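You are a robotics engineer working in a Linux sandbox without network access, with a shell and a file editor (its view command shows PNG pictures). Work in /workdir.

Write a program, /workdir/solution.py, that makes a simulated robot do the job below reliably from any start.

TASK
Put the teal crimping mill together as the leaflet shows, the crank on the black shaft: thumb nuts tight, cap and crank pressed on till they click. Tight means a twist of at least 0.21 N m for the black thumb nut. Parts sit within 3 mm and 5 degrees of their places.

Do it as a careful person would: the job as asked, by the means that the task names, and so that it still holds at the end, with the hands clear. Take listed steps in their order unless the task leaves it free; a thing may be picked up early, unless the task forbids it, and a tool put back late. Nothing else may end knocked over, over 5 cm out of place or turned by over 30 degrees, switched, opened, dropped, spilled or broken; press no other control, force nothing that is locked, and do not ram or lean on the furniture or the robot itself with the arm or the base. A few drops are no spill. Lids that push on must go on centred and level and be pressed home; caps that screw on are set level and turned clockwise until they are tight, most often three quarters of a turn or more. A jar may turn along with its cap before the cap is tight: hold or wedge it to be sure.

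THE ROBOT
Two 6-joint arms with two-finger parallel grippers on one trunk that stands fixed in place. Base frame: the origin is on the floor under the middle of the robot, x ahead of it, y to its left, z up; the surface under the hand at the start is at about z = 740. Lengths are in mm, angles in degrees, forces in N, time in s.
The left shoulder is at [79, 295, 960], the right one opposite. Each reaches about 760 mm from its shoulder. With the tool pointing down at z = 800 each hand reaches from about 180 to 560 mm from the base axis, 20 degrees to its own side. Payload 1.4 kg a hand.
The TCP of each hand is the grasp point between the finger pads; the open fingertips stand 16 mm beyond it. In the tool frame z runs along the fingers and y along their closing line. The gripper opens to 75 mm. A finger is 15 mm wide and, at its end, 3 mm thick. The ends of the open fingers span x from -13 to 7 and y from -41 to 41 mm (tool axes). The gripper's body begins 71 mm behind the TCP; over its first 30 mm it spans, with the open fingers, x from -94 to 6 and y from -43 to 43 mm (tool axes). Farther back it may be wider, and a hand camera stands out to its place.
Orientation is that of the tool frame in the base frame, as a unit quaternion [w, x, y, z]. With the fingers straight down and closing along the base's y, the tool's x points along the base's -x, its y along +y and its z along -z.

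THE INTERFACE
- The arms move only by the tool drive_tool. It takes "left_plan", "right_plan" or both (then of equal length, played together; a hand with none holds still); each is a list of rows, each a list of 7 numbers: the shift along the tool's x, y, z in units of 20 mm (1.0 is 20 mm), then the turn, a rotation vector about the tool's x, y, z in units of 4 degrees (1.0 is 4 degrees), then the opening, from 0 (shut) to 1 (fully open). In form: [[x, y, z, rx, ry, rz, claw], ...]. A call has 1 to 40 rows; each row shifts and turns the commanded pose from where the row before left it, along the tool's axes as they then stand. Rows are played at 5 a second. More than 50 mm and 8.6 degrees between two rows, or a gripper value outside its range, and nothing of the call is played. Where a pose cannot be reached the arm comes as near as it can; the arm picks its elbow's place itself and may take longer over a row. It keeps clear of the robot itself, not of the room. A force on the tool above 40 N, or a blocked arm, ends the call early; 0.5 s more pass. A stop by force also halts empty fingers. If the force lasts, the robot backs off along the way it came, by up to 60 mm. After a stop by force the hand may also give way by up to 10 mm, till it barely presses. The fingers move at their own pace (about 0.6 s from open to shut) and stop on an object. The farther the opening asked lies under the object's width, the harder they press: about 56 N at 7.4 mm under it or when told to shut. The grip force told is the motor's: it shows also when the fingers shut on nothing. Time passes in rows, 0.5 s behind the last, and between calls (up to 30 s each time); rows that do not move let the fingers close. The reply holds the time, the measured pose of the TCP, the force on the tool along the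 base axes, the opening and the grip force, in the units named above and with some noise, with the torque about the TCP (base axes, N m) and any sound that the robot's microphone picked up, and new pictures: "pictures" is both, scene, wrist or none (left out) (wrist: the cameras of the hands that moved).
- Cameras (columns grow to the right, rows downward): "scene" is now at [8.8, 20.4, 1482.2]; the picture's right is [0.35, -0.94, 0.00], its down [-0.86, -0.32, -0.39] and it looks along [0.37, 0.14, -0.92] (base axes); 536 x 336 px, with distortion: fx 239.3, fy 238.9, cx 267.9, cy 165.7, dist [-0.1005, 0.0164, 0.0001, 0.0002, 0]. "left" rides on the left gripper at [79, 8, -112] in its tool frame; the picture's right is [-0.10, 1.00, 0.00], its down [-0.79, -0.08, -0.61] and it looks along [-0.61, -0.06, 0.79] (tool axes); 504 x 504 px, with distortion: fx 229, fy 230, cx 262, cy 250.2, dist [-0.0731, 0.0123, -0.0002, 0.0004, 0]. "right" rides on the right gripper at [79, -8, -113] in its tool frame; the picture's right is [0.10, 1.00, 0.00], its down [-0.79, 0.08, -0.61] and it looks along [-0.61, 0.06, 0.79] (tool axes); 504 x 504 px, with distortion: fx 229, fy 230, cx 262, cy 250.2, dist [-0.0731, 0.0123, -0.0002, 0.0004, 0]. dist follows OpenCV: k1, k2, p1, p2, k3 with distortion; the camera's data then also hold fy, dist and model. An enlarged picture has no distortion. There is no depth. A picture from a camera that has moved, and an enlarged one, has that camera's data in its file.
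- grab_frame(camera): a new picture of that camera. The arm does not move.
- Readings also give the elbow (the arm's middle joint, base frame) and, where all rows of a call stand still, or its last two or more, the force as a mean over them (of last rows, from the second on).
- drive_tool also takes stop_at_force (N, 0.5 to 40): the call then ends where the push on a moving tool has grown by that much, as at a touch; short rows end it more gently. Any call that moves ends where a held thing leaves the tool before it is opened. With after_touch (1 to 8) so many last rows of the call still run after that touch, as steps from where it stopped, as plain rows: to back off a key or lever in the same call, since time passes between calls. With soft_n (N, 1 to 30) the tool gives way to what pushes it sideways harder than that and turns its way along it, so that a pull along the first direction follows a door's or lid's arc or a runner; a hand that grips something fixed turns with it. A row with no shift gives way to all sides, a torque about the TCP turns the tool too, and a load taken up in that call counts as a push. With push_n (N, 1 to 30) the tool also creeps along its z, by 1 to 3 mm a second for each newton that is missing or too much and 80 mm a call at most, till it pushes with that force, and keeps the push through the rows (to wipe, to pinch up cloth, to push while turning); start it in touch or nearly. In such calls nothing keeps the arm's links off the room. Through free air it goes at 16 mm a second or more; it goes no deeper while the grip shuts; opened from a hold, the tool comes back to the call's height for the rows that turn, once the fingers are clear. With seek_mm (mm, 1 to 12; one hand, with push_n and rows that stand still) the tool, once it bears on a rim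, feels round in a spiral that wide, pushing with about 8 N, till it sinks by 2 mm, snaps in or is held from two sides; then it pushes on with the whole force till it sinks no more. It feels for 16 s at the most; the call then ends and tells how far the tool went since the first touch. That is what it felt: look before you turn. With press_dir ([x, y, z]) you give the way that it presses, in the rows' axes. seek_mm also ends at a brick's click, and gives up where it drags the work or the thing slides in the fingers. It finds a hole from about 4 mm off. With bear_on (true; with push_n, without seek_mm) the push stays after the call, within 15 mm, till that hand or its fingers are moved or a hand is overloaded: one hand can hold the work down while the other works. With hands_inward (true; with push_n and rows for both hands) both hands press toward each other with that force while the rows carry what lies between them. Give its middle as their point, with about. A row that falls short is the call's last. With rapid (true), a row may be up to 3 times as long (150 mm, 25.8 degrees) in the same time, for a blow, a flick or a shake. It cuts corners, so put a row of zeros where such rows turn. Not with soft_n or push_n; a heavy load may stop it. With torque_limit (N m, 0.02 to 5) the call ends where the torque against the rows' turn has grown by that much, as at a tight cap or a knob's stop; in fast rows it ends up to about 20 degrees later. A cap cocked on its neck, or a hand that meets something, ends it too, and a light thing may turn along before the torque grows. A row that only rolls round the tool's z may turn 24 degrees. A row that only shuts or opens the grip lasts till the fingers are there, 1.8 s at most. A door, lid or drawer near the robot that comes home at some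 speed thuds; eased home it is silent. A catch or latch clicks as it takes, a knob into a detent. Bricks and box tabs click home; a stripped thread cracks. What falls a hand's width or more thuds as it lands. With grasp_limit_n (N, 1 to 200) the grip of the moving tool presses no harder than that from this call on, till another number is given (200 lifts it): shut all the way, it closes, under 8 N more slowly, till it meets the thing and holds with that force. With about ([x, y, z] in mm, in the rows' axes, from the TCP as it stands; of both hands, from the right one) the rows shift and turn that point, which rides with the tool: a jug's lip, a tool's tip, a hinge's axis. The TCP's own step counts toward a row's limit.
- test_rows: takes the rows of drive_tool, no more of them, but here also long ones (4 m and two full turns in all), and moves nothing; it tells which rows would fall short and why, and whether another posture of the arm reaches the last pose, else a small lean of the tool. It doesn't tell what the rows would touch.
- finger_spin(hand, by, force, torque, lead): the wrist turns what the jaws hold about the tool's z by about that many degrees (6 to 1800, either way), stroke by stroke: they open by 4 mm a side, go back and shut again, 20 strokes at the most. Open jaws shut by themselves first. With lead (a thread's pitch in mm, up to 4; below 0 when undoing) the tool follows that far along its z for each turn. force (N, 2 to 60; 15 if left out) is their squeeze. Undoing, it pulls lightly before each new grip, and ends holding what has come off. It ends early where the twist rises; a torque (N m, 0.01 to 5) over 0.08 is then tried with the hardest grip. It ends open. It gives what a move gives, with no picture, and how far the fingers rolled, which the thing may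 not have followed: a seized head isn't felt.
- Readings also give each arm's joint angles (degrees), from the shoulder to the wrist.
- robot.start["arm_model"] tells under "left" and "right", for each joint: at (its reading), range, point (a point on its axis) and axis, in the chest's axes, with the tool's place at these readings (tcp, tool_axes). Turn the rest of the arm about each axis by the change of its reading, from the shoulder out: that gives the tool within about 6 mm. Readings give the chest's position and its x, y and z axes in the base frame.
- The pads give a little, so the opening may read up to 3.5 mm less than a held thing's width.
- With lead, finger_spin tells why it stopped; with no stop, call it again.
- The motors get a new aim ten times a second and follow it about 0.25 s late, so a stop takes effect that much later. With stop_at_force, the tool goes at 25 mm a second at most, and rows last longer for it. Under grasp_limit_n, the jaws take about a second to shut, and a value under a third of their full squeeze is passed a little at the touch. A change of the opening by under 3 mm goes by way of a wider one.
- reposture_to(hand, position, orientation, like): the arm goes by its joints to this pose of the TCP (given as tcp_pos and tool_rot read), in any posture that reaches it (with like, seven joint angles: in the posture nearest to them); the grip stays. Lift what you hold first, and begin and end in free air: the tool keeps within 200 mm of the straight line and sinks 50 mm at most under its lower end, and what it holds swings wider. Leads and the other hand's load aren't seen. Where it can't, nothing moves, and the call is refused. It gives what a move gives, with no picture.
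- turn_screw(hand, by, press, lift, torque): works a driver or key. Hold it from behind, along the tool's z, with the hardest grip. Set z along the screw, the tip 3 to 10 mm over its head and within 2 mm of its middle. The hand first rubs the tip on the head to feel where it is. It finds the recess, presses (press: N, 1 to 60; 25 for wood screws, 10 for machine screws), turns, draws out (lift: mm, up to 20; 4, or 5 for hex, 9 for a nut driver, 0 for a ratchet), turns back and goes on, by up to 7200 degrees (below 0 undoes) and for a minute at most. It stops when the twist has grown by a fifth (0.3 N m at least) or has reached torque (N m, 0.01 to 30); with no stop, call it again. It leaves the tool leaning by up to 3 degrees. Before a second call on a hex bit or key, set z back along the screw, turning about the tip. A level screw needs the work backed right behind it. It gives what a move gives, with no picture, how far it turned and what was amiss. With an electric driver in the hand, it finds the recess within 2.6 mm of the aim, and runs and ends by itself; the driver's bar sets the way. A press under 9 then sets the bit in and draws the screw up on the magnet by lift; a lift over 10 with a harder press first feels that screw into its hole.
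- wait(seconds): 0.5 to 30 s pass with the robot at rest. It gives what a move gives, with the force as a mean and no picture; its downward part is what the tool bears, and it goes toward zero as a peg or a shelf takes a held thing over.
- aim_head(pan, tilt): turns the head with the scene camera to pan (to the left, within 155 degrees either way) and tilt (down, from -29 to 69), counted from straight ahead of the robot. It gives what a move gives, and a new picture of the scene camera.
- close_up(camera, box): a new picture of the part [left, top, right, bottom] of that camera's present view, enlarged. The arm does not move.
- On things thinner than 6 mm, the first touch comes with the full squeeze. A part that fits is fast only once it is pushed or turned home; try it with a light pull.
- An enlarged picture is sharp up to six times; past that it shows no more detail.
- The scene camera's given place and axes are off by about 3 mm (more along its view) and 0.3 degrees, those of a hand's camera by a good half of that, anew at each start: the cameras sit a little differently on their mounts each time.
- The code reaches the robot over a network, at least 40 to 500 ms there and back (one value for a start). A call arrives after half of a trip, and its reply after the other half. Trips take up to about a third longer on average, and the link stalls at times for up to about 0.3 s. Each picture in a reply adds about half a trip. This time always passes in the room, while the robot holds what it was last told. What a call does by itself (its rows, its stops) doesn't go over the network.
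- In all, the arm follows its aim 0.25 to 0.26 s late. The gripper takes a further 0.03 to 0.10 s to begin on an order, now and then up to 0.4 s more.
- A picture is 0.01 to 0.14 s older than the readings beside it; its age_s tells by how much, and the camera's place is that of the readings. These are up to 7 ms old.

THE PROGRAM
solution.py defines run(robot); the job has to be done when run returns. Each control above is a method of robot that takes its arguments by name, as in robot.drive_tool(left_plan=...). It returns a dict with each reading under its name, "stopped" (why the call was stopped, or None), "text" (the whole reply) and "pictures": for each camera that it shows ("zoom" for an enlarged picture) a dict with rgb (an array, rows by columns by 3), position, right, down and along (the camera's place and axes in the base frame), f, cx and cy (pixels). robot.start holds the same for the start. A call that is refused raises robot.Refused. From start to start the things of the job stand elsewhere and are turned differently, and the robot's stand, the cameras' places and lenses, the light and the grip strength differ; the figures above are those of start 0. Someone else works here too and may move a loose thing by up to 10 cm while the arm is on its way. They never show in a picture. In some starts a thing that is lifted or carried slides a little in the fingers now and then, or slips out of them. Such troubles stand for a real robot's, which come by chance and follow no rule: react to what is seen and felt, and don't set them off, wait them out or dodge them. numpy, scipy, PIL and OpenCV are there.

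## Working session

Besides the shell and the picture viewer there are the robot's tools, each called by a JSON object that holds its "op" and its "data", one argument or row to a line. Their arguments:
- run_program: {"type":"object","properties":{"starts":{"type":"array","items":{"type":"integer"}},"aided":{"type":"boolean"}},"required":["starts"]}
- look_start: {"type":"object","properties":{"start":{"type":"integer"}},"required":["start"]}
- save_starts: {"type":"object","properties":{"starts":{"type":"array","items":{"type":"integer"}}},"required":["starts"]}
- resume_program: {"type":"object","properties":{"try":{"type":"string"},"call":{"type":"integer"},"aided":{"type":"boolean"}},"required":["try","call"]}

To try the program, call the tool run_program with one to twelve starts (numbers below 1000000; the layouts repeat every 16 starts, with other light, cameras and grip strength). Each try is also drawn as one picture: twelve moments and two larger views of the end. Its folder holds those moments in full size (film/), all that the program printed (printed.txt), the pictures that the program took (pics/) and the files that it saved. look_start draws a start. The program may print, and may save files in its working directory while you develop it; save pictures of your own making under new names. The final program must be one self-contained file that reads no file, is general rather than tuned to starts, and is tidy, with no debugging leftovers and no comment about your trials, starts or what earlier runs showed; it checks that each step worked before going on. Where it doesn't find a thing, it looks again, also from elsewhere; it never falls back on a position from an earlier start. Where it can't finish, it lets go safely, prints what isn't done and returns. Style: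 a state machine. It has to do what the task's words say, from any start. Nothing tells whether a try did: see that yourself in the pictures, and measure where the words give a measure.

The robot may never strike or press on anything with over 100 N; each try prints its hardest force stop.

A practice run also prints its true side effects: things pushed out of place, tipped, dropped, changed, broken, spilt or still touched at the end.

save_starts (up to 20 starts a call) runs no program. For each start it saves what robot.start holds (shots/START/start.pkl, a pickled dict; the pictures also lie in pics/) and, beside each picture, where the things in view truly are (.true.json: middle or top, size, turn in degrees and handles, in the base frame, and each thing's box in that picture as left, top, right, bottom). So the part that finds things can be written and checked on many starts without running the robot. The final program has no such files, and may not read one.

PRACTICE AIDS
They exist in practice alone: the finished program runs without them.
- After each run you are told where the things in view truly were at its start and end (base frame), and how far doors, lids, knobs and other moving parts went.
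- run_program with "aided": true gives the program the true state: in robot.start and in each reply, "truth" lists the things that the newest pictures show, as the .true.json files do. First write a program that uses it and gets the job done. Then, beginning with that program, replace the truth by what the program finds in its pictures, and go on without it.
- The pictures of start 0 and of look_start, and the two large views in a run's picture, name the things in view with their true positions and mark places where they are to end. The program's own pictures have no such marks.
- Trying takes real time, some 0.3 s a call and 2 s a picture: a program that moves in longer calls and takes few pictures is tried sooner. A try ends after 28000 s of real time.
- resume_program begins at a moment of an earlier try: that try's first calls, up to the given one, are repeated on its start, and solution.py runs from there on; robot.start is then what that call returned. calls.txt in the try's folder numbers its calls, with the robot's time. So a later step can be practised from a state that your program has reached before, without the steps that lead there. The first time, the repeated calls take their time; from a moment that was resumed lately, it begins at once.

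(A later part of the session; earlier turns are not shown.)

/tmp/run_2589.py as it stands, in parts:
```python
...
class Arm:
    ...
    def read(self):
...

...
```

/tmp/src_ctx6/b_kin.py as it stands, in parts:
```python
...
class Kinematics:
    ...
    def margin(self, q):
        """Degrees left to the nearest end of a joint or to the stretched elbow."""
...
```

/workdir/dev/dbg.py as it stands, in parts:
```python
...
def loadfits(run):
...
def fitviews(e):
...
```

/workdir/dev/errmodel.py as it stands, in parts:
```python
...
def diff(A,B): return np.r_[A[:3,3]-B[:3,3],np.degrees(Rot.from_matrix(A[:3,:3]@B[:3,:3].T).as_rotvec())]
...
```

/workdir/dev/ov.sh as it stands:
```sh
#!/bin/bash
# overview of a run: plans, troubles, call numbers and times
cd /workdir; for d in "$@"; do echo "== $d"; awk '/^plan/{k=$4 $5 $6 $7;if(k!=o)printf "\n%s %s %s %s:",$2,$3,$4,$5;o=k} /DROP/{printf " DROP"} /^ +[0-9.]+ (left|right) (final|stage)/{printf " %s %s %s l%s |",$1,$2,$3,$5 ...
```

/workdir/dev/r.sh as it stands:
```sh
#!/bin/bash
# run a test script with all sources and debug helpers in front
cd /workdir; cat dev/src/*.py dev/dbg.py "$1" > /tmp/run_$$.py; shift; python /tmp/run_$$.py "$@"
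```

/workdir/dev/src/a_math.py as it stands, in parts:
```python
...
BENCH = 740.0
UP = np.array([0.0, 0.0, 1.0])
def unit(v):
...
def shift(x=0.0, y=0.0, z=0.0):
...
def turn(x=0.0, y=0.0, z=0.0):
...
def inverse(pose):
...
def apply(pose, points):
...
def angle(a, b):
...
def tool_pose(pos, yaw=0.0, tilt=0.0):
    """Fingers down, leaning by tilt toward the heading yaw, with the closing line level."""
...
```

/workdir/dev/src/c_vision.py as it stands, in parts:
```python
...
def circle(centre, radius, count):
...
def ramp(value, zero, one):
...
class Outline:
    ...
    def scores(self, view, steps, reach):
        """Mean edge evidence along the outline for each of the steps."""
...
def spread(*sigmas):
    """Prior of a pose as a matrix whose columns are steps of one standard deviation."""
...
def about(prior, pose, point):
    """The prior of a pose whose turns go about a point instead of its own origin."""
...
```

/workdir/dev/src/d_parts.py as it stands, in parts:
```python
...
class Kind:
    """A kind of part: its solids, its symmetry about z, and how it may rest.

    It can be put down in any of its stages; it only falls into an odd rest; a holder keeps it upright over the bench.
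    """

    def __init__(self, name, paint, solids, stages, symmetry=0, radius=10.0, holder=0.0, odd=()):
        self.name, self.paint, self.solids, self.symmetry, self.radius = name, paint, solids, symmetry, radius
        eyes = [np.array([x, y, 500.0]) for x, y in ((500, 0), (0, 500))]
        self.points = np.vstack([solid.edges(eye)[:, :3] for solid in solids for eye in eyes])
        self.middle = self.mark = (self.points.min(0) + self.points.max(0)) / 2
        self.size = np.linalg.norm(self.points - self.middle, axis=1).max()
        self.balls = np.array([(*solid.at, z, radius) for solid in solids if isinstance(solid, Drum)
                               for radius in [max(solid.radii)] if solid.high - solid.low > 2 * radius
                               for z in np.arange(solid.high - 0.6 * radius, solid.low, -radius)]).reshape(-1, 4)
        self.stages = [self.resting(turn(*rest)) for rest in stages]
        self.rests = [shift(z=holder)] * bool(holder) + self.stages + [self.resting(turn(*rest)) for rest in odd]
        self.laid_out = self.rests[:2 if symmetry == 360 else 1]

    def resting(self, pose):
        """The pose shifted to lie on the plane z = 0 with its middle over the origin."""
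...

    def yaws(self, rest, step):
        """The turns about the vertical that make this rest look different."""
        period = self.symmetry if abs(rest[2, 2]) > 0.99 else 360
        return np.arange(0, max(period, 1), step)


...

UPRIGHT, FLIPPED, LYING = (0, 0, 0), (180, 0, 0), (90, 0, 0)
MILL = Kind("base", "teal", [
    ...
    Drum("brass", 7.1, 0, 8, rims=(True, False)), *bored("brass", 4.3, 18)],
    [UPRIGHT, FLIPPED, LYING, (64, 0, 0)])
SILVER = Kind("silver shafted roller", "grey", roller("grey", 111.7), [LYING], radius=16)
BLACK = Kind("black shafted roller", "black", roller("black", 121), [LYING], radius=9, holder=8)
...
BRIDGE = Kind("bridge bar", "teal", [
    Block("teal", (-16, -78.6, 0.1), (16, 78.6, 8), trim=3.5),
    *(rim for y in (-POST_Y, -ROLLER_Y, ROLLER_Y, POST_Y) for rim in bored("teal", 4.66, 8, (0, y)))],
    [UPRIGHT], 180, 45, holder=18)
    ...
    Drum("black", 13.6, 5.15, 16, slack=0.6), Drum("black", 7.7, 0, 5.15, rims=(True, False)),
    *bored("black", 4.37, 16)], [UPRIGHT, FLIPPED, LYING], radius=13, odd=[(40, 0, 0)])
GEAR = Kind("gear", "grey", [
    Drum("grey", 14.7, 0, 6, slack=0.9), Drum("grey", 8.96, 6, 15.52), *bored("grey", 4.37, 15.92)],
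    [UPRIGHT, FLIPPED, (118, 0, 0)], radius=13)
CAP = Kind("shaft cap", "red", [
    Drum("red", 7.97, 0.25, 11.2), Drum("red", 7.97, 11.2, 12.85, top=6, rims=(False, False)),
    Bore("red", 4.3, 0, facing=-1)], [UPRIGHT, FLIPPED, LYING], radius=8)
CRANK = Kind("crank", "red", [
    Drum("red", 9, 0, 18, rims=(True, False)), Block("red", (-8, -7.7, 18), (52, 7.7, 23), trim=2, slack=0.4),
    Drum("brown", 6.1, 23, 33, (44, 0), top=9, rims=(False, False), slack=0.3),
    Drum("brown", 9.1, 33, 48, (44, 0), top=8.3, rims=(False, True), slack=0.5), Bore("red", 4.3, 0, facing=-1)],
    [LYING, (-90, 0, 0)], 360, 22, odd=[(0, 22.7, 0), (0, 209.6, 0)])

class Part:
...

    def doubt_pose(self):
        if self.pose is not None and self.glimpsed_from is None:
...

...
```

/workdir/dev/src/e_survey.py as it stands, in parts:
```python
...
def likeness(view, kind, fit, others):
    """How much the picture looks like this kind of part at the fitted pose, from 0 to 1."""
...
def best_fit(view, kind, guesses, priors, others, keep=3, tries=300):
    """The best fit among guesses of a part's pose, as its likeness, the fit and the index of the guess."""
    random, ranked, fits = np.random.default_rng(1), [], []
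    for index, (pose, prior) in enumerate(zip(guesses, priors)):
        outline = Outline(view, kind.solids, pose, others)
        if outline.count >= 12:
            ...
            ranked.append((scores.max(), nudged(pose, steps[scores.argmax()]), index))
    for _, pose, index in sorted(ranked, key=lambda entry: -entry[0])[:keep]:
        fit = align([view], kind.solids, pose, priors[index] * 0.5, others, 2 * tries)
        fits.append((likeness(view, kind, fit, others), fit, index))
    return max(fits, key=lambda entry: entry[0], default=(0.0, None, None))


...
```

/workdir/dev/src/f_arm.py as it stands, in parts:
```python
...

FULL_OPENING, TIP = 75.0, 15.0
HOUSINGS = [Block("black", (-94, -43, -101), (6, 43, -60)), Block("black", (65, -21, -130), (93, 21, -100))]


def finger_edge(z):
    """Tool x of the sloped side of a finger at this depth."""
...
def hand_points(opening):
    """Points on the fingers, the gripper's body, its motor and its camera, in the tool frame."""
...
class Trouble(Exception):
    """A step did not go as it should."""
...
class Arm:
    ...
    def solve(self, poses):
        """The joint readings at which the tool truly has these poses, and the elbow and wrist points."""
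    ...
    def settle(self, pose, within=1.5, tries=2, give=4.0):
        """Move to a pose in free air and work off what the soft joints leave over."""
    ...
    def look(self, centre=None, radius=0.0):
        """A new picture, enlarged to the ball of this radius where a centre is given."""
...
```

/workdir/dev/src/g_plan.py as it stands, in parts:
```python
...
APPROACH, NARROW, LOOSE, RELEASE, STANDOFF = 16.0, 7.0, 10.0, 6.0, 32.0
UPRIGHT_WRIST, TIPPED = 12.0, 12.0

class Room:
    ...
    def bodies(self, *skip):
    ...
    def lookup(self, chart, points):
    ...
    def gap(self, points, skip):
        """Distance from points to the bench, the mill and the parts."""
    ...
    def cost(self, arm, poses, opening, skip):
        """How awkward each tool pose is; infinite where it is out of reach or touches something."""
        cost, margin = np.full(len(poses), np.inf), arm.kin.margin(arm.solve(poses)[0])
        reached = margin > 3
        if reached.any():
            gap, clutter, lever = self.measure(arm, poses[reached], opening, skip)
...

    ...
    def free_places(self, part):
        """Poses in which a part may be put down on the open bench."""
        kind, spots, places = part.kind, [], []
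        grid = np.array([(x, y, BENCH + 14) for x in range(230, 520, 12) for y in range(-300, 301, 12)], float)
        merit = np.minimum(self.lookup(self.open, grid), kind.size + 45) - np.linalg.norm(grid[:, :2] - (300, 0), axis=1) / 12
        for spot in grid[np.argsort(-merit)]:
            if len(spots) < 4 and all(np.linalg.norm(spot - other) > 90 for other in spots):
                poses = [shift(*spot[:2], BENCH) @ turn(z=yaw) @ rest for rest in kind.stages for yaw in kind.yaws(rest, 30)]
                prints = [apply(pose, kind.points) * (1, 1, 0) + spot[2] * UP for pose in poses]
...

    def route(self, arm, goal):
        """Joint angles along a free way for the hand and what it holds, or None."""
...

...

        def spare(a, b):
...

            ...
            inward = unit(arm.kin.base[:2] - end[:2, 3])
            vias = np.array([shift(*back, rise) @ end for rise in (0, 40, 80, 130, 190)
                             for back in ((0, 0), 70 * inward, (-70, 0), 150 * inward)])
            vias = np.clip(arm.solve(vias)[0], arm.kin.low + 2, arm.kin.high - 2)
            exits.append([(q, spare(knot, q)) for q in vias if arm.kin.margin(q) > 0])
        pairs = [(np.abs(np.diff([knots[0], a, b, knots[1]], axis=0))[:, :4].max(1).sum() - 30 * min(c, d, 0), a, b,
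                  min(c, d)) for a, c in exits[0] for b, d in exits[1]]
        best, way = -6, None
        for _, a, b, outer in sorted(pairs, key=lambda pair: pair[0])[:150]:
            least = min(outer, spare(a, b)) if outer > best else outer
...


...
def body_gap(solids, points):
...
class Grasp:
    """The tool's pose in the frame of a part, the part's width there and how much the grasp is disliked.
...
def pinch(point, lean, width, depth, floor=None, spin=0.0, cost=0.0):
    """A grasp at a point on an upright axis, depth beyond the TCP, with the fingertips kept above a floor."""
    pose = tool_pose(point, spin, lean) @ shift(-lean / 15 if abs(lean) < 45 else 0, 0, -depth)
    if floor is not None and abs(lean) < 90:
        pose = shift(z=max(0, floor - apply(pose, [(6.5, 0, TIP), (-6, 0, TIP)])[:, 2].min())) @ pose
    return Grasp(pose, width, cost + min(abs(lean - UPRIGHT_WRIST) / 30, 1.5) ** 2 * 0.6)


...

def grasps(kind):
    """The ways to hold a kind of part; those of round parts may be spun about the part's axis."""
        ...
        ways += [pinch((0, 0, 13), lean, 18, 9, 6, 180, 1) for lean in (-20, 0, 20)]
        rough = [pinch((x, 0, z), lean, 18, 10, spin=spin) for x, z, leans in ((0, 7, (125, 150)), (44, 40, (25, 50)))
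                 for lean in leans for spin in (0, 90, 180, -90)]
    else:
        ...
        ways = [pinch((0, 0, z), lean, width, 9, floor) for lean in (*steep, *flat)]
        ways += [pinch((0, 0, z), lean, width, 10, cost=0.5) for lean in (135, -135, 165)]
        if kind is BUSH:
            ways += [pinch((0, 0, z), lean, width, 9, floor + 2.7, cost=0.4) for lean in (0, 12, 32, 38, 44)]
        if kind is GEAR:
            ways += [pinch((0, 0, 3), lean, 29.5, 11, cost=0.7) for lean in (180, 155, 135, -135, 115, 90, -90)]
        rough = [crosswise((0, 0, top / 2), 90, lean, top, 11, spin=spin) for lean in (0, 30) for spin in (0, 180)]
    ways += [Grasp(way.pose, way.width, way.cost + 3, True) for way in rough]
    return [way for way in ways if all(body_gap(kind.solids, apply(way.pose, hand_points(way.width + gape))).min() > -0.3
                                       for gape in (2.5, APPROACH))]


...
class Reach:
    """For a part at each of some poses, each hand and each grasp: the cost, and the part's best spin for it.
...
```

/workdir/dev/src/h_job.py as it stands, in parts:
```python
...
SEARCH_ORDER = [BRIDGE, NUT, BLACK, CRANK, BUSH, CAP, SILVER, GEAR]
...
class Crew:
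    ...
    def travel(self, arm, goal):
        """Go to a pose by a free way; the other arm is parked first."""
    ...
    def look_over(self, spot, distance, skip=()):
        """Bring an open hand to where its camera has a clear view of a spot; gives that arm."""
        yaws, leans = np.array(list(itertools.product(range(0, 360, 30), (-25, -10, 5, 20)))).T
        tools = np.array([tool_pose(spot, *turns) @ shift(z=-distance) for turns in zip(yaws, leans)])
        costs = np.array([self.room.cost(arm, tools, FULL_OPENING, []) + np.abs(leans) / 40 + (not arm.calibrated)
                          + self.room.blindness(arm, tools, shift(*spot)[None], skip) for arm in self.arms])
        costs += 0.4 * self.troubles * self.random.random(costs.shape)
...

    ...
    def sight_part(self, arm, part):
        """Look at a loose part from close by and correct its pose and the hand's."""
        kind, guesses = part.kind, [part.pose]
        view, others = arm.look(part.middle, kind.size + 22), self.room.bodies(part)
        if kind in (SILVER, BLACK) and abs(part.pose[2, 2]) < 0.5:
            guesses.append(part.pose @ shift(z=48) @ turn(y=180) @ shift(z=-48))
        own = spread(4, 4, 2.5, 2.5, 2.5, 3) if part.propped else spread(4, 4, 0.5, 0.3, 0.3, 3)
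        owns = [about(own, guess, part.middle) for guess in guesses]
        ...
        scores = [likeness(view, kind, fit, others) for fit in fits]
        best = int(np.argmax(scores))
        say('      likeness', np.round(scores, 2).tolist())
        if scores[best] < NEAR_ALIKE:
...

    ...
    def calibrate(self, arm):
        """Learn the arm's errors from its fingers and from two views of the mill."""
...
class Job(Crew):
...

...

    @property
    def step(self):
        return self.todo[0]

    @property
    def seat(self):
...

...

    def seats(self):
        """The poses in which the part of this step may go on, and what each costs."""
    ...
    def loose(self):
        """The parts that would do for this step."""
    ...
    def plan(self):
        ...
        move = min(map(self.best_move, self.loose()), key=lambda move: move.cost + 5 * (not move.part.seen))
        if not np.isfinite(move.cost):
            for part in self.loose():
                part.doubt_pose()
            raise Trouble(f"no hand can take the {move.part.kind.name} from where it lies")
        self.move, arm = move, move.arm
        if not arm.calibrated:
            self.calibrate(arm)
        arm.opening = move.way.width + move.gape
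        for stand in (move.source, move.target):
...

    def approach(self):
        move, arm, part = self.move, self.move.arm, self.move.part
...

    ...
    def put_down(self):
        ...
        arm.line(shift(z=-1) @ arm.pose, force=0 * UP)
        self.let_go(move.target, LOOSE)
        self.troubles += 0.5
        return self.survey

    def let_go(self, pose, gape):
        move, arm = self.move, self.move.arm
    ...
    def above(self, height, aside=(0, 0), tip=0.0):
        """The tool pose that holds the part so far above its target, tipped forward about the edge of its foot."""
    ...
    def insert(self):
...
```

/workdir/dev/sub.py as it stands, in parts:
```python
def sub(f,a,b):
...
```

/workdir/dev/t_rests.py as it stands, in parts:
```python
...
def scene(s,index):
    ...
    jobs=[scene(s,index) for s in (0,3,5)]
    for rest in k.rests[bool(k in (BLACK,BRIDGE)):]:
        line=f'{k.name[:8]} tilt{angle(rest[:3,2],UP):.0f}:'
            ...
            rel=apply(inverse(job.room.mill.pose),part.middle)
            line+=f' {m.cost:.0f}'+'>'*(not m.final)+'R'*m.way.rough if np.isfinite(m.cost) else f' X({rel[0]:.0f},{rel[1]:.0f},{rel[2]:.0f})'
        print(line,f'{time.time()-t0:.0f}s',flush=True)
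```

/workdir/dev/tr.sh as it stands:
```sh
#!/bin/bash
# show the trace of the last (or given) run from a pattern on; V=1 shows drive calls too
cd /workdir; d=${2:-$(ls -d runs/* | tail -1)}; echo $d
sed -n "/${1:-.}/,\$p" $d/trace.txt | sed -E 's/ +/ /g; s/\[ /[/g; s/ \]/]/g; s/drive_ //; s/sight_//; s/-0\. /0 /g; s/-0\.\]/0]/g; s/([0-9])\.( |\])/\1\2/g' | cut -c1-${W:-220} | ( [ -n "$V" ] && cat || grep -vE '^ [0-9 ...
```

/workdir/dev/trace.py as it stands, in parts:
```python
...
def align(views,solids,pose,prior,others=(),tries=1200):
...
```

View /tmp/m.png

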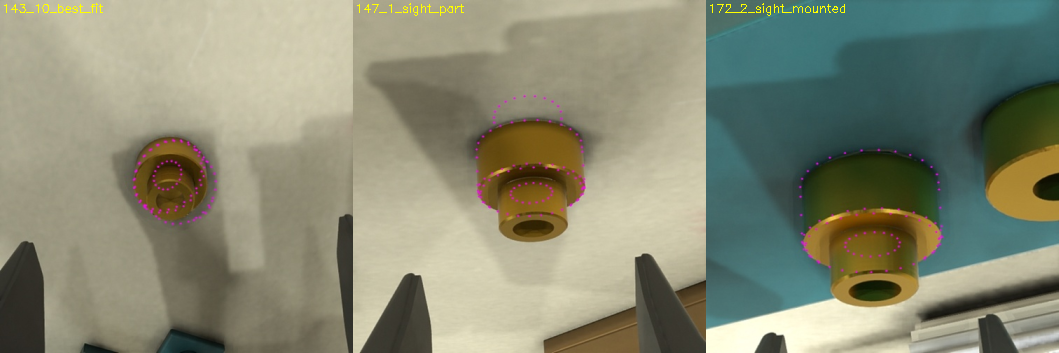

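```bash
cd /workdir; cat > /tmp/e.py <<'E'
import sys;sys.path.insert(0,'dev')
from sub import sub
# grasps
sub('g_plan.py','''    if floor is not None and abs(lean) < 90:
        pose = shift(z=max(0, floor - apply(pose, [(6.5, 0, TIP), (-6, 0, TIP)])[:, 2].min())) @ pose''','''    if floor is not None and abs(lean) <= 90:
        pose = shift(z=max(0, floor - apply(pose, TIP_CORNERS)[:, 2].min())) @ pose''')
sub('f_arm.py','''FULL_OPENING, TIP = 75.0, 15.0
''','''FULL_OPENING, TIP = 75.0, 15.0
TIP_CORNERS = np.array([(6.5, 0, TIP), (-6, 0, TIP)])
''')
sub('g_plan.py','''def grasps(kind):''','''def off_the_bench(kind, way):
    """The grasp drawn back so far that the fingertips clear the bench in each rest in which it comes from above."""
    pose = way.pose
    for stand in [rest @ turn(z=spin) for rest in kind.rests for spin in ((0,) if kind.symmetry else (90, -90))]:
        up = (stand @ pose)[2, :3] * (1, 0, 1)
        if up[2] < -0.45:
            pose = pose @ shift(*up / (up @ up) * max(0, 1.8 - apply(stand @ pose, TIP_CORNERS)[:, 2].min()))
    return Grasp(pose, way.width, way.cost, way.rough)


def grasps(kind):''')
sub('g_plan.py','''        rough = [pinch((x, 0, z), lean, 18, 10, spin=spin) for x, z, leans in ((0, 7, (125, 150)), (44, 40, (25, 50)))
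                 for lean in leans for spin in (0, 90, 180, -90)]''','''        rough = [pinch((x, 0, z), lean, 18, 10, spin=spin) for x, z, leans in ((0, 7, (150, -120)), (44, 40, (25, 50)))
                 for lean in leans for spin in (0, 90, 180, -90)]
        rough += [pinch((x, 0, z), lean, 18, 9.5, spin=spin) for x, z in ((0, 9), (44, 37)) for lean in (90, -90)
                  for spin in (60, 120, -60, -120)]''')
sub('g_plan.py','''        ways += [pinch((0, 0, z), lean, width, 10, cost=0.5) for lean in (135, -135, 165)]
''','''        over = 3 if kind is GEAR else z
        ways += [pinch((0, 0, over), lean, 29.5 if kind is GEAR else width, 10, cost=0.5)
                 for lean in (-30, 75, 120, 150, 170, -150, -120)]
''')
sub('g_plan.py','''        if kind is GEAR:
            ways += [pinch((0, 0, 3), lean, 29.5, 11, cost=0.7) for lean in (180, 155, 135, -135, 115, 90, -90)]
''','')
sub('g_plan.py','''    ways += [Grasp(way.pose, way.width, way.cost + 3, True) for way in rough]
''','''    ways = [off_the_bench(kind, way) for way in ways + [Grasp(way.pose, way.width, way.cost + 3, True) for way in rough]]
''')
sub('g_plan.py','''        reached = margin > 3
''','''        lowest = (poses[:, 2, :3] @ hand_points(opening).T).min(1) + poses[:, 2, 3]
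        reached = (margin > 3) & (lowest > BENCH)
''')
# look_over
sub('h_job.py','''        yaws, leans = np.array(list(itertools.product(range(0, 360, 30), (-25, -10, 5, 20)))).T
        tools = np.array([tool_pose(spot, *turns) @ shift(z=-distance) for turns in zip(yaws, leans)])
        costs = np.array([self.room.cost(arm, tools, FULL_OPENING, []) + np.abs(leans) / 40 + (not arm.calibrated)
''','''        stances = np.array(list(itertools.product(range(0, 360, 20), (-25, -10, 5, 20), (0, 55))))
        tools = np.array([tool_pose(spot, yaw, lean) @ shift(back, 0, -distance - back / 2) for yaw, lean, back in stances])
        costs = np.array([self.room.cost(arm, tools, FULL_OPENING, []) + np.abs(stances) @ (0, 0.025, 0.02) + (not arm.calibrated)
''')
E
python /tmp/e.py; cat > /tmp/t2.py <<'E'
old={}
exec(''.join(open(f'/tmp/src_ctx6/{n}.py').read() for n in 'a_math b_kin c_vision d_parts e_survey f_arm g_plan'.split()),old)
np.set_printoptions(precision=1,suppress=True,linewidth=200)
for k in SEARCH_ORDER:
    ko=next(q for q in old.values() if type(q).__name__=='Kind' and q.name==k.name);wo=old['grasps'](ko);line=k.name
    for w in grasps(k):
        same=[np.linalg.norm(o.pose[:3,3]-w.pose[:3,3]) for o in wo if np.abs(o.pose[:3,:3]-w.pose[:3,:3]).max()<1e-3 and o.width==w.width]
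        if k.size<20:
            band={22:(8,18),28:(5.2,16),18:(6,15.5),29.5:(0,6),16:(0,11)}.get(w.width)
            ov=-1
            if band and abs(w.pose[2,1])<.1:
                p=apply(inverse(w.pose),[(0,0,z) for z in np.arange(*band,.25)]);ov=((p[:,0]<6.5)&(p[:,0]>finger_edge(p[:,2]))&(p[:,2]<TIP-1.5)).sum()/4
            line+=f' {math.degrees(math.atan2(w.pose[0,2],-w.pose[2,2])):.0f}:{ov:.0f}'+('R' if w.rough else '')+(f'(d{min(same):.1f})' if same and min(same)>.05 else '')
        elif same and min(same)>.05: line+=f' d{min(same):.1f}'
    print(len(grasps(k)),line)
E
dev/r.sh /tmp/t2.py
```

```text
60 bridge bar d0.1 d0.1 d0.1 d0.1 d0.1 d0.1 d0.1 d0.1 d0.1 d0.1 d0.1 d0.1 d0.1 d0.1 d66.0 d40.0 d40.0 d66.0 d66.0 d40.0 d40.0 d66.0 d66.0 d40.0 d40.0 d66.0 d66.0 d40.0 d40.0 d66.0
23 thumb nut 12:10 0:10 22:10 32:11 44:11 -12:11 -25:11 -60:11 -48:11 60:11 90:11 -90:11 -30:10 75:11 120:8 150:6 170:7 -150:6 -120:8 63:-1R -63:-1R 90:-1R -90:-1R
48 black shafted roller d2.0 d4.0 d17.3 d8.5 d17.3 d8.5 d15.7 d9.8 d15.7 d9.8
53 crank
28 brass bush 12:6 0:7 22:6 32:6(d0.9) 44:7(d1.4) -12:6 -25:6 -60:9 -48:7 60:8 90:8(d2.8) -90:10(d2.3) -30:8 75:10 120:8 150:5 170:6 -150:5 -120:7 0:4 12:4 32:3(d0.9) 38:4(d1.2) 44:4(d1.4) 63:-1R -63:-1R 90:-1R -90:-1R
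23 shaft cap 12:6 0:7 22:6 32:4(d3.9) 44:4(d4.4) -12:6 -25:6 -60:6(d2.3) -48:4(d2.6) 60:6(d2.0) 90:9(d2.7) -90:11(d2.2) -30:4 75:11 120:8 150:6 170:8 -150:6 -120:8 63:-1R -63:-1R 90:-1R -90:-1R
48 silver shafted roller d2.0 d4.0 d17.3 d8.5 d17.3 d8.5 d15.7 d9.8 d15.7 d9.8
21 gear 12:4 0:5 22:4 32:5 44:5 -12:4 -25:4 -48:5 60:5(d2.2) 90:7 -30:2 75:6 120:6 150:6 170:6 -150:6 -120:6 63:-1R -63:-1R 90:-1R -90:-1R
```

```bash
cd /workdir; cat > /tmp/e.py <<'E'
import sys;sys.path.insert(0,'dev')
from sub import sub
sub('g_plan.py','if up[2] < -0.45:','if up[2] < -0.45 and up[0] < 0.6:')
sub('e_survey.py','''    for _, pose, index in sorted(ranked, key=lambda entry: -entry[0])[:keep]:
        fit = align([view], kind.solids, pose, priors[index] * 0.5, others, 2 * tries)
        fits.append((likeness(view, kind, fit, others), fit, index))
''','''    for _, pose, index in sorted(ranked, key=lambda entry: -entry[0]):
        if len(fits) < keep or all(angle(guesses[index][2, :3], guesses[other][2, :3]) > 10 for _, _, other in fits):
            fit = align([view], kind.solids, pose, priors[index] * 0.5, others, 2 * tries)
            fits.append((likeness(view, kind, fit, others), fit, index))
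''')
sub('e_survey.py','''    """The best fit among guesses of a part's pose, as its likeness, the fit and the index of the guess."""''','''    """The best fit among guesses of a part's pose, as its likeness, the fit and the index of the guess.

    The most promising guesses are fitted, and at least one for each way of lying.
    """''')
sub('d_parts.py','''    def yaws(self, rest, step):''','''    def twins(self, pose):
        """The poses that this one is easily mistaken for: a round part end for end."""
        if self.symmetry or self.size > 30 and abs(pose[2, 2]) > 0.5:
            return []
        pivot = apply(pose, (0, 0, 48) if self.size > 30 else self.middle)
        return [shift(*pivot) @ turn(*((180, 0, 0) if abs(pose[2, 2]) > 0.9 else (0, 0, 180))) @ shift(*-pivot) @ pose]

    def yaws(self, rest, step):''')
sub('h_job.py','''        kind, guesses = part.kind, [part.pose]
        view, others = arm.look(part.middle, kind.size + 22), self.room.bodies(part)
        if kind in (SILVER, BLACK) and abs(part.pose[2, 2]) < 0.5:
            guesses.append(part.pose @ shift(z=48) @ turn(y=180) @ shift(z=-48))
''','''        kind, guesses = part.kind, [part.pose, *part.kind.twins(part.pose)]
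        view, others = arm.look(part.middle, kind.size + 22), self.room.bodies(part)
''')
sub('h_job.py','''        best = int(np.argmax(scores))
''','''        best = int(scores[-1] > scores[0] + 0.04 * (kind.size < 30))
''')
E
python /tmp/e.py; dev/r.sh /tmp/t2.py | cut -c1-200 | grep -v bridge; sed -n 16,34p dev/dbg.py; cat > /tmp/t3.py <<'E'
KK={k.name:k for k in SEARCH_ORDER};res={}
for run in sys.argv[1:]:
    for e in loadfits(run):
        if e['who']!='sight_part' or KK[e['kind']].size>20: continue
        k=KK[e['kind']];v=fitviews(e)[0];g=[e['pose'],*k.twins(e['pose'])]
        sc=[likeness(v,k,align([v],k.solids,p,about(spread(4.6,4.6,2.5,.5,.5,3),p,apply(p,k.middle)) if i else e['prior'],[],2500),[]) for i,p in enumerate(g)]
        res.setdefault(k.name,[]).append(f'{sc[0]:.2f}/{sc[1]:.2f}'.replace('0.','.')+('' if e['pose'][2,2]>.9 else '*'))
for k,v in res.items(): print(k,*v)
E
export OMP_NUM_THREADS=1 OPENBLAS_NUM_THREADS=1; dev/r.sh /tmp/t3.py 032_start3 032_start2 031_start32 031_start36 031_start39 031_start40 031_start41 2>&1 | tail -8
```

```text
23 thumb nut 12:10 0:10 22:10 32:11 44:11 -12:11 -25:11 -60:11 -48:11 60:11 90:11 -90:11 -30:10 75:11 120:11 150:6 170:7 -150:6 -120:8 63:-1R -63:-1R 90:-1R -90:-1R
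48 black shafted roller d17.3 d8.5 d17.3 d8.5 d15.7 d9.8 d15.7 d9.8
53 crank
28 brass bush 12:6 0:7 22:6 32:6 44:7 -12:6 -25:6 -60:9 -48:7 60:8 90:8(d2.8) -90:10(d2.3) -30:8 75:10 120:10 150:5 170:6 -150:5 -120:7 0:4 12:4 32:4 38:4 44:4 63:-1R -63:-1R 90:-1R -90:-1R
23 shaft cap 12:6 0:7 22:6 32:6 44:7 -12:6 -25:6 -60:6(d2.3) -48:4(d2.6) 60:6(d2.0) 90:9(d2.7) -90:11(d2.2) -30:4 75:11 120:11 150:6 170:8 -150:7 -120:8 63:-1R -63:-1R 90:-1R -90:-1R
48 silver shafted roller d17.3 d8.5 d17.3 d8.5 d15.7 d9.8 d15.7 d9.8
21 gear 12:4 0:5 22:4 32:5 44:5 -12:4 -25:4 -48:5 60:6 90:7 -30:2 75:6 120:6 150:6 170:6 -150:6 -120:6 63:-1R -63:-1R 90:-1R -90:-1R
def loadpic(path):
    import cam;return cam.load(path)
def loadfits(run):
    out=[]
    with open(run+'/fits.pkl','rb') as f:
        while True:
            try: out.append(pickle.load(f))
            except EOFError: break
    metas=[(p,json.load(open(p))) for p in sorted(glob.glob(run+'/pics/*.json')) if 'true' not in p]
    for e in out:
        for v in e['views']:
            v['path']=min(metas,key=lambda m:abs(m[1]['f']-v['f'])+abs(m[1]['cx']-v['c'][0])+np.abs(m[1]['position']-v['read'][:3,3]).sum())[0]
    return out
def fitviews(e):
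    vs=[]
    for v in e['views']:
        w=View(loadpic(v['path']));w.pose=v['pose'].copy();w.screens=[(hand_screens(v['width']),v['tool'])] if v['tool'] is not None else [];vs.append(w)
    return vs
exec(open('/workdir/dev/shapefit2.py').read())
Traceback (most recent call last):
  File "/tmp/run_4995.py", line 2229, in <module>
    for e in loadfits(run):
             ~~~~~~~~^^^^^
  File "/tmp/run_4995.py", line 2196, in loadfits
    with open(run+'/fits.pkl','rb') as f:
         ~~~~^^^^^^^^^^^^^^^^^^^^^^
FileNotFoundError: [Errno 2] No such file or directory: '032_start3/fits.pkl'
```

```bash
cd /workdir; export OMP_NUM_THREADS=1 OPENBLAS_NUM_THREADS=1; (dev/r.sh /tmp/t3.py runs/032_start3 runs/032_start2 runs/031_start{32,36,39,40,41} 2>&1 | tail -8 > /tmp/a.txt &  timeout 560 dev/r.sh dev/t_rests.py 4 1 6 8 9 10 > /tmp/b.txt 2>&1; wait); cat /tmp/a.txt /tmp/b.txt
```

```text
brass bush .68/.43 .67/.44 .71/.40 .70/.39 .71/.39 .47/.64 .68/.47 .68/.46 .70/.46 .70/.26 .70/.35 .70/.39 .70/.47 .71/.46 .67/.42 .68/.40 .72/.45 .74/.37 .67/.43 .66/.44 .61/.32 .62/.33 .70/.47 .72/.48 .72/.25 .71/.36 .67/.45 .10/.09 .71/.40
thumb nut .58/.32 .58/.29 .39/.30* .38/.27* .25/.31* .26/.31* .57/.27 .60/.30 .60/.30 .57/.29 .60/.33 .29/.35 .58/.32 .56/.27 .56/.27 .27/.56* .24/.19* .57/.30 .57/.30 .30/.57* .20/.26* .57/.30 .56/.30 .30/.56* .25/.27* .01/.01 .60/.28 .61/.29 .01/.01 .57/.26 .55/.32 .61/.29 .56/.36 .57/.30 .32/.18 .36/.22
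gear .52/.36 .49/.31 .49/.32 .50/.32 .50/.31 .50/.31 .51/.27 .52/.34 .49/.38 .05/.08 .54/.47 .53/.37 .51/.37 .51/.34 .49/.34 .48/.39 .52/.36 .50/.35 .56/.38 .55/.39 .55/.37
shaft cap .52/.43 .55/.42 .66/.52 .60/.48 .51/.36 .35/.25 .55/.44 .62/.49 .63/.50
brass bu tilt0: 2 1 2 2 12s
brass bu tilt180: X(-99,127,9) X(-75,99,9) X(104,-141,25) X(-22,63,25) 29s
brass bu tilt90: 7> 7> 7> 10> 46s
brass bu tilt64: 2 7> 7> 2 58s
thumb nu tilt0: 1 2 1 0 9s
thumb nu tilt180: X(-94,147,8) X(-65,-17,8) X(-58,-34,8) X(71,-39,8) 22s
thumb nu tilt90: 2 3 2 5 29s
thumb nu tilt40: 2 1 2 2 34s
gear tilt0: 0 0 0 1 10s
gear tilt180: X(-78,38,8) 9> 10> X(-73,-38,8) 20s
gear tilt118: X(70,154,12) 9> 9> X(39,-51,28) 29s
shaft ca tilt0: 1 4 1 1 9s
shaft ca tilt180: X(-59,86,6) X(88,107,6) X(67,23,6) X(-74,-36,6) 23s
shaft ca tilt90: 9>R 2 3 11> 33s
crank tilt90: 4 X(-29,21,25) 4 5 13s
crank tilt90: 2 X(55,96,9) 2 9> 23s
crank tilt23: X(107,-67,17) 2 2 X(-13,81,33) 33s
crank tilt150: X(-154,-46,14) X(-11,-126,14) X(-79,-134,14) X(20,133,14) 45s
```

```bash
cd /workdir; cat > /tmp/t4.py <<'E'
exec(open('dev/t_rests.py').read().split("if __name__")[0])
for index in map(int,sys.argv[1:]):
    job,part=scene(0,index);k=part.kind;ways=job.ways[k]
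    print(k.name,'lean    ',*[f'{math.degrees(math.atan2(w.pose[0,2],-w.pose[2,2])):4.0f}' for w in ways if k is not CRANK])
    for rest in k.rests:
        poses=[shift(300,-20,BENCH)@turn(z=y)@rest for y in k.yaws(rest,30)]
        c=Reach(job.room,job.arms,part,poses,ways,APPROACH,spin=30).cost.min((0,1))
        print(f'   rest {angle(rest[:3,2],UP):4.0f}    ',*[(f'{x:4.1f}' if np.isfinite(x) else '   .') if k is not CRANK else 'x.'[int(np.isinf(x))] for x in c])
    c=Reach(job.room,job.arms,part,job.seats()[0],ways,3,30,True).cost.min((0,1))
    print('   seat         ',*[(f'{x:4.1f}' if np.isfinite(x) else '   .') if k is not CRANK else 'x.'[int(np.isinf(x))] for x in c])
E
dev/r.sh /tmp/t4.py 1 6 8 9 10
```

```text
brass bush lean       12    0   22   32   44  -12  -25  -60  -48   60   90  -90  -30   75  120  150  170 -150 -120    0   12   32   38   44   63  -63   90  -90
   rest    0      0.0  0.0  0.0  0.0  0.0  0.0  0.0    .    .    .    .    .  0.8    .    .    .    .    .    .  0.0  0.0  0.0  0.0  0.0    .    .    .    .
   rest  180        .    .    .    .    .    .    .    .    .    .    .    .    .    .    .  4.2  0.6  0.6    .    .    .    .    .    .    .    .    .    .
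   rest   90        .    .    .    .    .    .    .  0.3  0.4  0.8  0.0  0.0    .  0.0  0.1    .    .    .  1.0    .    .    .    .    .  0.0  0.0  0.0  0.0
   rest   64        .    .    .  1.0  0.0  1.1  0.0  0.0  0.0  0.0  0.0  0.4  0.1  0.0    .    .    .    .    .    .    .  0.9  0.1  0.0    .    .    .    .
   seat             .    .  4.0  4.0  1.0    .  3.1    .    .    .    .    .    .    .    .    .    .    .    .    .  1.0  0.7  0.4  0.4    .    .    .    .
thumb nut lean       12    0   22   32   44  -12  -25  -60  -48   60   90  -90  -30   75  120  150  170 -150 -120   63  -63   90  -90
   rest    0      0.2  0.0  0.2  0.2  0.1  0.2  0.2    .    .    .    .    .  0.1    .    .    .    .    .    .    .    .    .    .
   rest  180        .    .    .    .    .    .    .    .    .    .    .    .    .    .    .  0.6  0.6  0.6    .    .    .    .    .
   rest   90        .    .    .    .    .    .    .  0.0  0.0  0.0  0.0  0.0    .  0.0  0.0    .    .    .  0.0  0.0  0.0  0.0  0.0
   rest   40      0.0  0.0  0.0  0.0  0.0  0.0  0.0  0.0  0.0  0.0  0.5    .  0.0  0.0    .    .    .    .    .    .    .    .    .
   seat           0.2  0.0  0.2  0.2  0.1  0.2  0.2    .  0.4  0.2    .    .  0.1  0.4    .    .    .    .    .    .    .    .    .
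gear lean       12    0   22   32   44  -12  -25  -48   60   90  -30   75  120  150  170 -150 -120   63  -63   90  -90
   rest    0      0.0  0.0  0.0  0.0  0.0  0.0  0.0    .    .    .  0.6    .    .    .    .    .    .    .    .    .    .
   rest  180        .    .    .    .    .    .    .    .    .    .    .    .    .  0.0  0.0  0.0    .    .    .    .    .
   rest  118        .    .    .    .    .    .    .    .    .  0.6    .    .  0.0  0.0  0.8  0.0  0.0    .    .    .    .
   seat           0.0  0.0  0.0  0.0  0.3  0.8  2.4  2.5  0.0    .    .    .    .    .    .    .    .    .    .    .    .
shaft cap lean       12    0   22   32   44  -12  -25  -60  -48   60   90  -90  -30   75  120  150  170 -150 -120   63  -63   90  -90
   rest    0      0.5  0.5  0.5  0.5  0.5  0.5  0.5    .    .    .    .    .  0.6    .    .    .    .    .    .    .    .    .    .
   rest  180        .    .    .    .    .    .    .    .    .    .    .    .    .    .    .  0.6  0.6  0.6    .    .    .    .    .
   rest   90        .    .    .    .    .    .    .  0.6  0.6  0.6  0.5  0.5    .  0.6  0.6    .    .    .  0.6  0.0  0.0  0.0  0.0
   seat           0.1  0.0  0.1  0.1  0.1  0.1  0.1  0.2  0.1  0.1    .    .  0.1  1.0    .    .    .    .    .    .    .    .    .
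crank lean    
   rest   90     x . x . . . . x . x x . x . x . . x . . . x x x . . . . . . . . . . . . . . . . . . . . . . . . . . . . .
   rest   90     . x . x x . x . x . . x . x . x x . x x x . . . . . . . . . . . . . x . . . . . . . . . . . . . . . . . .
   rest   23     . . . . . . . . . . . . . . . . . . . . . . . . x x x . . . . . . . . x x x x x x . x . . . . . . . . . .
   rest  150     . . . . . . . . . . . . . . . . . . . . . . . . . . . . x x x x . . . . . . . . . . . . . . . . . . . . .
   seat          x x . . x x x x x x x x x x . . . . . . x . . . x x x . . . . . . . . . . . . . . . . . . . . . . . . . .
```

```bash
cd /workdir; cat > /tmp/e.py <<'E'
import sys;sys.path.insert(0,'dev')
from sub import sub
sub('d_parts.py','''    It can be put down in any of its stages; it only falls into an odd rest; a holder keeps it upright over the bench.
''','''    It can be put down in any of its stages; it only falls into an odd rest; a holder keeps it upright over the bench.
    Let go in a tipped pose, it topples away from lying upside down.
''')
sub('d_parts.py','holder=0.0, odd=()):','holder=0.0, odd=(), tipped=()):')
sub('d_parts.py','''        self.stages = [self.resting(turn(*rest)) for rest in stages]
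        self.rests = [shift(z=holder)] * bool(holder) + self.stages + [self.resting(turn(*rest)) for rest in odd]
''','''        self.stages, odd, self.tipped = ([self.resting(turn(*rest)) for rest in rests] for rests in (stages, odd, tipped))
        self.rests = [shift(z=holder)] * bool(holder) + self.stages + odd
''')
sub('d_parts.py','UPRIGHT, FLIPPED, LYING = (0, 0, 0), (180, 0, 0), (90, 0, 0)','UPRIGHT, FLIPPED, LYING, KEELED = (0, 0, 0), (180, 0, 0), (90, 0, 0), (105, 0, 0)')
sub('d_parts.py','[UPRIGHT, FLIPPED, LYING, (64, 0, 0)])','[UPRIGHT, FLIPPED, LYING, (64, 0, 0)], tipped=[KEELED])')
sub('d_parts.py','radius=13, odd=[(40, 0, 0)])','radius=13, odd=[(40, 0, 0)], tipped=[KEELED])')
sub('d_parts.py','(118, 0, 0)], radius=13)','(118, 0, 0)], radius=13, tipped=[(45, 0, 0)])')
sub('d_parts.py','[UPRIGHT, FLIPPED, LYING], radius=8)','[UPRIGHT, FLIPPED, LYING], radius=8, tipped=[KEELED])')
sub('d_parts.py','(0, 209.6, 0)])','(0, 209.6, 0)], tipped=[KEELED, (-105, 0, 0)])')
sub('d_parts.py','''    def doubt_pose(self):''','''    @property
    def overturned(self):
        return self.pose[2, 2] < -0.2

    def doubt_pose(self):''')
sub('g_plan.py','for rest in kind.rests for spin in ((0,)','for rest in kind.rests + kind.tipped for spin in ((0,)')
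sub('g_plan.py','(-30, 75, 120, 150, 170, -150, -120)','(-30, 75, 120, 150, 170, -150, -135)')
sub('g_plan.py','(0, 7, (150, -120))','(0, 7, (150, -135))')
sub('g_plan.py','''        kind, spots, places = part.kind, [], []
''','''        kind, spots, places = part.kind, [], []
        stages = kind.stages + kind.tipped * int(part.overturned)
''')
sub('g_plan.py','for rest in kind.stages for yaw in kind.yaws(rest, 30)]','for rest in stages for yaw in kind.yaws(rest, 30)]')
sub('h_job.py','''        self.let_go(move.target, LOOSE)
        self.troubles += 0.5
''','''        self.let_go(move.target, LOOSE)
        self.troubles += 0.5
        if move.part.overturned or move.part.kind.size < 20:
            move.part.doubt_pose()
''')
# route: keep a load low
sub('g_plan.py','''            vias = np.array([shift(*back, rise) @ end for rise in (0, 40, 80, 130, 190)
                             for back in ((0, 0), 70 * inward, (-70, 0), 150 * inward)])
            vias = np.clip(arm.solve(vias)[0], arm.kin.low + 2, arm.kin.high - 2)
            exits.append([(q, spare(knot, q)) for q in vias if arm.kin.margin(q) > 0])
        pairs = [(np.abs(np.diff([knots[0], a, b, knots[1]], axis=0))[:, :4].max(1).sum() - 30 * min(c, d, 0), a, b,
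                  min(c, d)) for a, c in exits[0] for b, d in exits[1]]
''','''            offsets = np.array([(*back, rise) for rise in (0, 20, 45, 80, 130, 190)
                                for back in ((0, 0), 70 * inward, (-70, 0), 150 * inward)])
            vias = arm.solve(np.array([shift(*offset) @ end for offset in offsets]))[0]
            vias = np.clip(vias, arm.kin.low + 2, arm.kin.high - 2)
            exits.append([(q, spare(knot, q), 0.3 * rise * bool(load))
                          for q, rise in zip(vias, offsets[:, 2]) if arm.kin.margin(q) > 0])
        pairs = [(np.abs(np.diff([knots[0], a, b, knots[1]], axis=0))[:, :4].max(1).sum() - 30 * min(c, d, 0) + e + f,
                  a, b, min(c, d)) for a, c, e in exits[0] for b, d, f in exits[1]]
''')
sub('g_plan.py','key=lambda pair: pair[0])[:150]:','key=lambda pair: pair[0])[:260]:')
sub('g_plan.py','''    def route(self, arm, goal):''','''    def shoves(self, arms, part):
        """Ways to push a part into the open with shut fingers, as cost, arm and the tool's poses along the way."""
        points, ways = apply(part.pose, part.kind.points), []
        floor = points[:, 2].min()
        solid = apply(part.pose, np.vstack([solid.core for solid in part.kind.solids]))
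        stances = list(itertools.product(range(0, 360, 30), (-25, 0, 20, 40)))
        for way in circle((0, 0, 0), 1, 16)[:, :3]:
            if min(self.gap(solid + way * length, [part]).min() for length in (8, 20, SHOVE)) < 1:
                continue
            line = part.middle - way * np.arange(part.kind.size + 12, 0, -1)[:, None]
            line[:, 2] = floor + 4
            start = line[np.argmax(body_gap(part.kind.solids, apply(inverse(part.pose), line)) < 12)]
            tools = np.array([[tool_pose(start + offset, yaw, lean) @ shift(z=-TIP) for yaw, lean in stances]
                              for offset in (30 * UP, 0, way * SHOVE / 2, way * (SHOVE + 5))])
            cramped = ramp(self.gap(points + way * SHOVE + 25 * UP, [part]).min(), 30, 0)
            cramped += ramp(self.lookup(self.open, points + way * SHOVE).min(), 15, -15)
            for arm in arms:
                costs = sum(self.cost(arm, poses, 0, [part] * (index > 1)) for index, poses in enumerate(tools))
                ways.append((costs.min() + 4 * cramped, arm, tools[:, costs.argmin()]))
        return [way for way in ways if np.isfinite(way[0])]

    def route(self, arm, goal):''')
sub('g_plan.py','UPRIGHT_WRIST, TIPPED = 12.0, 12.0','UPRIGHT_WRIST, TIPPED, SHOVE = 12.0, 12.0, 38.0')
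sub('h_job.py','''        if not np.isfinite(move.cost):
            for part in self.loose():
                part.doubt_pose()
            raise Trouble(f"no hand can take the {move.part.kind.name} from where it lies")
        self.move, arm = move, move.arm
''','''        self.move, arm = move, move.arm
        if not np.isfinite(move.cost):
            return self.shove
''')
sub('h_job.py','''    def approach(self):''','''    def shove(self):
        """Push a part that no grasp can take out of its corner."""
        move, part = self.move, self.move.part
        ways = self.room.shoves(self.arms, part)
        if not ways:
            self.mirages.append(part.middle)
            raise Trouble(f"no hand can take the {part.kind.name} from where it lies")
        _, arm, tools = min(ways, key=lambda way: way[0] + 0.7 * self.troubles * self.random.random())
        if not arm.calibrated:
            self.calibrate(arm)
        move.arm, arm.opening, planned = arm, 0, part.middle
        self.travel(arm, tools[0])
        self.sight_part(arm, part)
        tools = shift(*(part.middle - planned)[:2]) @ tools
        arm.line(*tools[:2], pace=4)
        arm.settle(tools[1])
        arm.line(tools[-1], pace=3, force=0 * UP)
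        arm.line(shift(z=30) @ tools[-2], pace=5)
        part.pose = shift(*SHOVE * unit(tools[-1, :3, 3] - tools[1, :3, 3])) @ part.pose
        part.doubt_pose()
        self.troubles += 0.5
        return self.survey

    def approach(self):''')
sub('/workdir/dev/t_rests.py',"""else f' X({rel[0]:.0f},{rel[1]:.0f},{rel[2]:.0f})'""","""else f' X({rel[0]:.0f},{rel[1]:.0f},{rel[2]:.0f})s{min([w[0] for w in job.room.shoves(job.arms,part)],default=-1):.0f}'""")
sub('/workdir/dev/t_rests.py',"""    for rest in k.rests[bool(k in (BLACK,BRIDGE)):]:""","""    for rest in k.rests[bool(k.size<20 or k in (BLACK,BRIDGE)):]:""")
sub('/workdir/dev/ov.sh','|examine|search','|examine|search|shove')
E
python /tmp/e.py; export OMP_NUM_THREADS=1 OPENBLAS_NUM_THREADS=1; (timeout 570 dev/r.sh dev/t_rests.py 6 1 6 9 > /tmp/a.txt 2>&1 &  timeout 570 dev/r.sh dev/t_rests.py 6 8 10 > /tmp/b.txt 2>&1; wait); cat /tmp/a.txt /tmp/b.txt
```

```text
brass bu tilt180: 15> 14> 15> 20> 13> 13> 33s
brass bu tilt90: 8> 7> 8> 7> 9> X(-52,93,11)s3 60s
brass bu tilt64: 7> 7> 9> X(56,-44,10)s4 3 7> 84s
thumb nu tilt180: 9> 9> 9> 12> 9> 9> 32s
thumb nu tilt90: 5 9>R 4 3 2 2 45s
thumb nu tilt40: 0 X(28,26,27)s-1 X(118,55,11)s13 1 2 3 61s
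shaft ca tilt180: 9> X(50,61,6)s-1 9> 9> 9> 11> 28s
shaft ca tilt90: 9> 2 11>R 6 2 X(17,-65,24)s-1 45s
gear tilt180: 12> 9> 9> 12> 9> 9> 34s
gear tilt118: 13> 9> 9> 12> 7> X(39,-51,28)s-1 64s
crank tilt90: 4 X(-29,21,25)s-1 4 5 4 4 20s
crank tilt90: 8> X(-30,-62,25)s6 2 X(38,82,25)s3 3 2 39s
crank tilt23: 4 3 2 X(83,-60,17)s2 1 X(83,-18,17)s9 56s
crank tilt150: 15>R X(-40,115,14)s2 X(-130,-11,14)s4 14>R 13>R 13>R 88s
```

```bash
cd /workdir; V=1 W=150 dev/tr.sh 'examine .739' runs/032_start3 | grep -v "residual\|aim\|best_fit\|found" | sed -n '1,24p'; V=1 W=150 dev/tr.sh 'examine .925' runs/032_start3 | grep -v "residual\|aim\|best_fit\|found" | sed -n '1,28p'
```

```text
runs/032_start3
examine [739] t=1351 bridge bar
 740 r n23 F [-3.4 -1.2 0.1] w 74.7
 fallen 0 0.61 [476.9 -176 746.3] [0 0 1]
 fallen 8 0.66 [476.4 -175.4 748.2] [0 0 1]
 truth [475.0, -166.0, 748.0] tilt 176 yaw 56.0 z [740.0, 757.0]
 believed [476.3 -175.4 749.9] tilt 4 propped 
plan [741] t=1362 bridge bar
 12.3 right stage lean 25 w 32 rough from [476.4 -175.7 745.8] to [326 72 739.9] 150
approach [743] t=1362 bridge bar
 744 r n20 F [-0.7 0.1 -0.2] w 47.4
 745 r n1 F [-2.4 -0.5 -0.3] w 47.4
 746_1 part sup 0.80 n95 d [0.6 1.5 -0.2 -0.6 -0.8 -0.2]
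 likeness [0.72]
 747 r n4 F [2.3 -0.6 -1.2] w 47.4
 748 r n5 F [-3.1 -1 0.6] w 47.4
 = off target [150.8 -246.6 5.8 -4 -1.3 -3.8]
 truth [475.0, -166.0, 748.0] tilt 176 yaw 56.0 z [740.0, 757.0] believed [476.7 -174.3 749.7]
grasp [748] t=1378 bridge bar
 749 r n1 {'grasp_limit_n': 200} F [-0.3 -0.5 0.4] w 31.3
 750 r n6 F [0.6 0.3 0] w 0.0
 751_1 grip sup 0.12 n76 d [0.6 1.7 -1.3 0 0 0]
 751_2 grip sup 0.35 n86 d [4.3 0.1 -25.6 10.1 -8.1 3]
 !! the bridge bar is not seen in the fingers
runs/032_start3
examine [925] t=1694 thumb nut (right)
 926 r n40 F [0.7 1.3 0.3] w 75.0
 927 r n1 F [2.5 4.6 0.2] w 75.0
 fallen 0 0.34 [331.7 79.8 749.6] [0 0.6 0.8]
 fallen 8 0.37 [330.4 80.1 747.9] [0.3 0.5 0.8]
 truth [428.0, 4.0, 850.0] tilt 0 yaw -29.0 z [842.0, 858.0]
 truth [324.0, 91.0, 748.0] tilt 180 yaw 139.0 z [740.0, 756.0]
 believed [329.9 79.9 751.1] tilt 40 
plan [928] t=1714 thumb nut (right)
 0.3 right final lean 22 w 28 from [334.9 79.2 744.9] to [430.7 -133.2 835] 0
approach [930] t=1714 thumb nut (right)
 931 r n16 F [1.1 2.7 -1] w 44.3
 932_1 part sup 0.38 n121 d [-0.6 3.3 -0.5 0 0 -0.5]
 likeness [0.25]
 933 r n1 F [-0.4 -1.6 0.4] w 44.3
 934_1 part sup 0.40 n121 d [0.5 -0.1 0 0 0 0.9]
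 likeness [0.26]
 935 r n4 F [-1 -3.6 0.7] w 44.3
 936 r n4 F [1.8 1.2 -0.1] w 44.3
 = off target [-95.8 214.7 -90.1 -4.1 -39.5 -4.2]
 truth [324.0, 91.0, 748.0] tilt 180 yaw 139.0 z [740.0, 756.0] believed [329.9 82.2 751.1]
grasp [936] t=1730 thumb nut (right)
 937 r n1 {'grasp_limit_n': 200} F [-0.3 -0.3 0.3] w 25.9
 938 r n6 F [-0.4 -1.1 -0.4] w 25.9
 939_1 grip sup 0.30 n96 d [1.4 -0.4 -0.6 0 0 0]
 939_2 grip sup 0.41 n90 d [-3 0.3 -1.6 3.4 22.8 -0.4]
 = off target [-100.2 210.8 -63.5 -2.7 -16.2 -0.7] grip [-4.1 0.1 -0.4 0.1 -23.1 -1.5]
```

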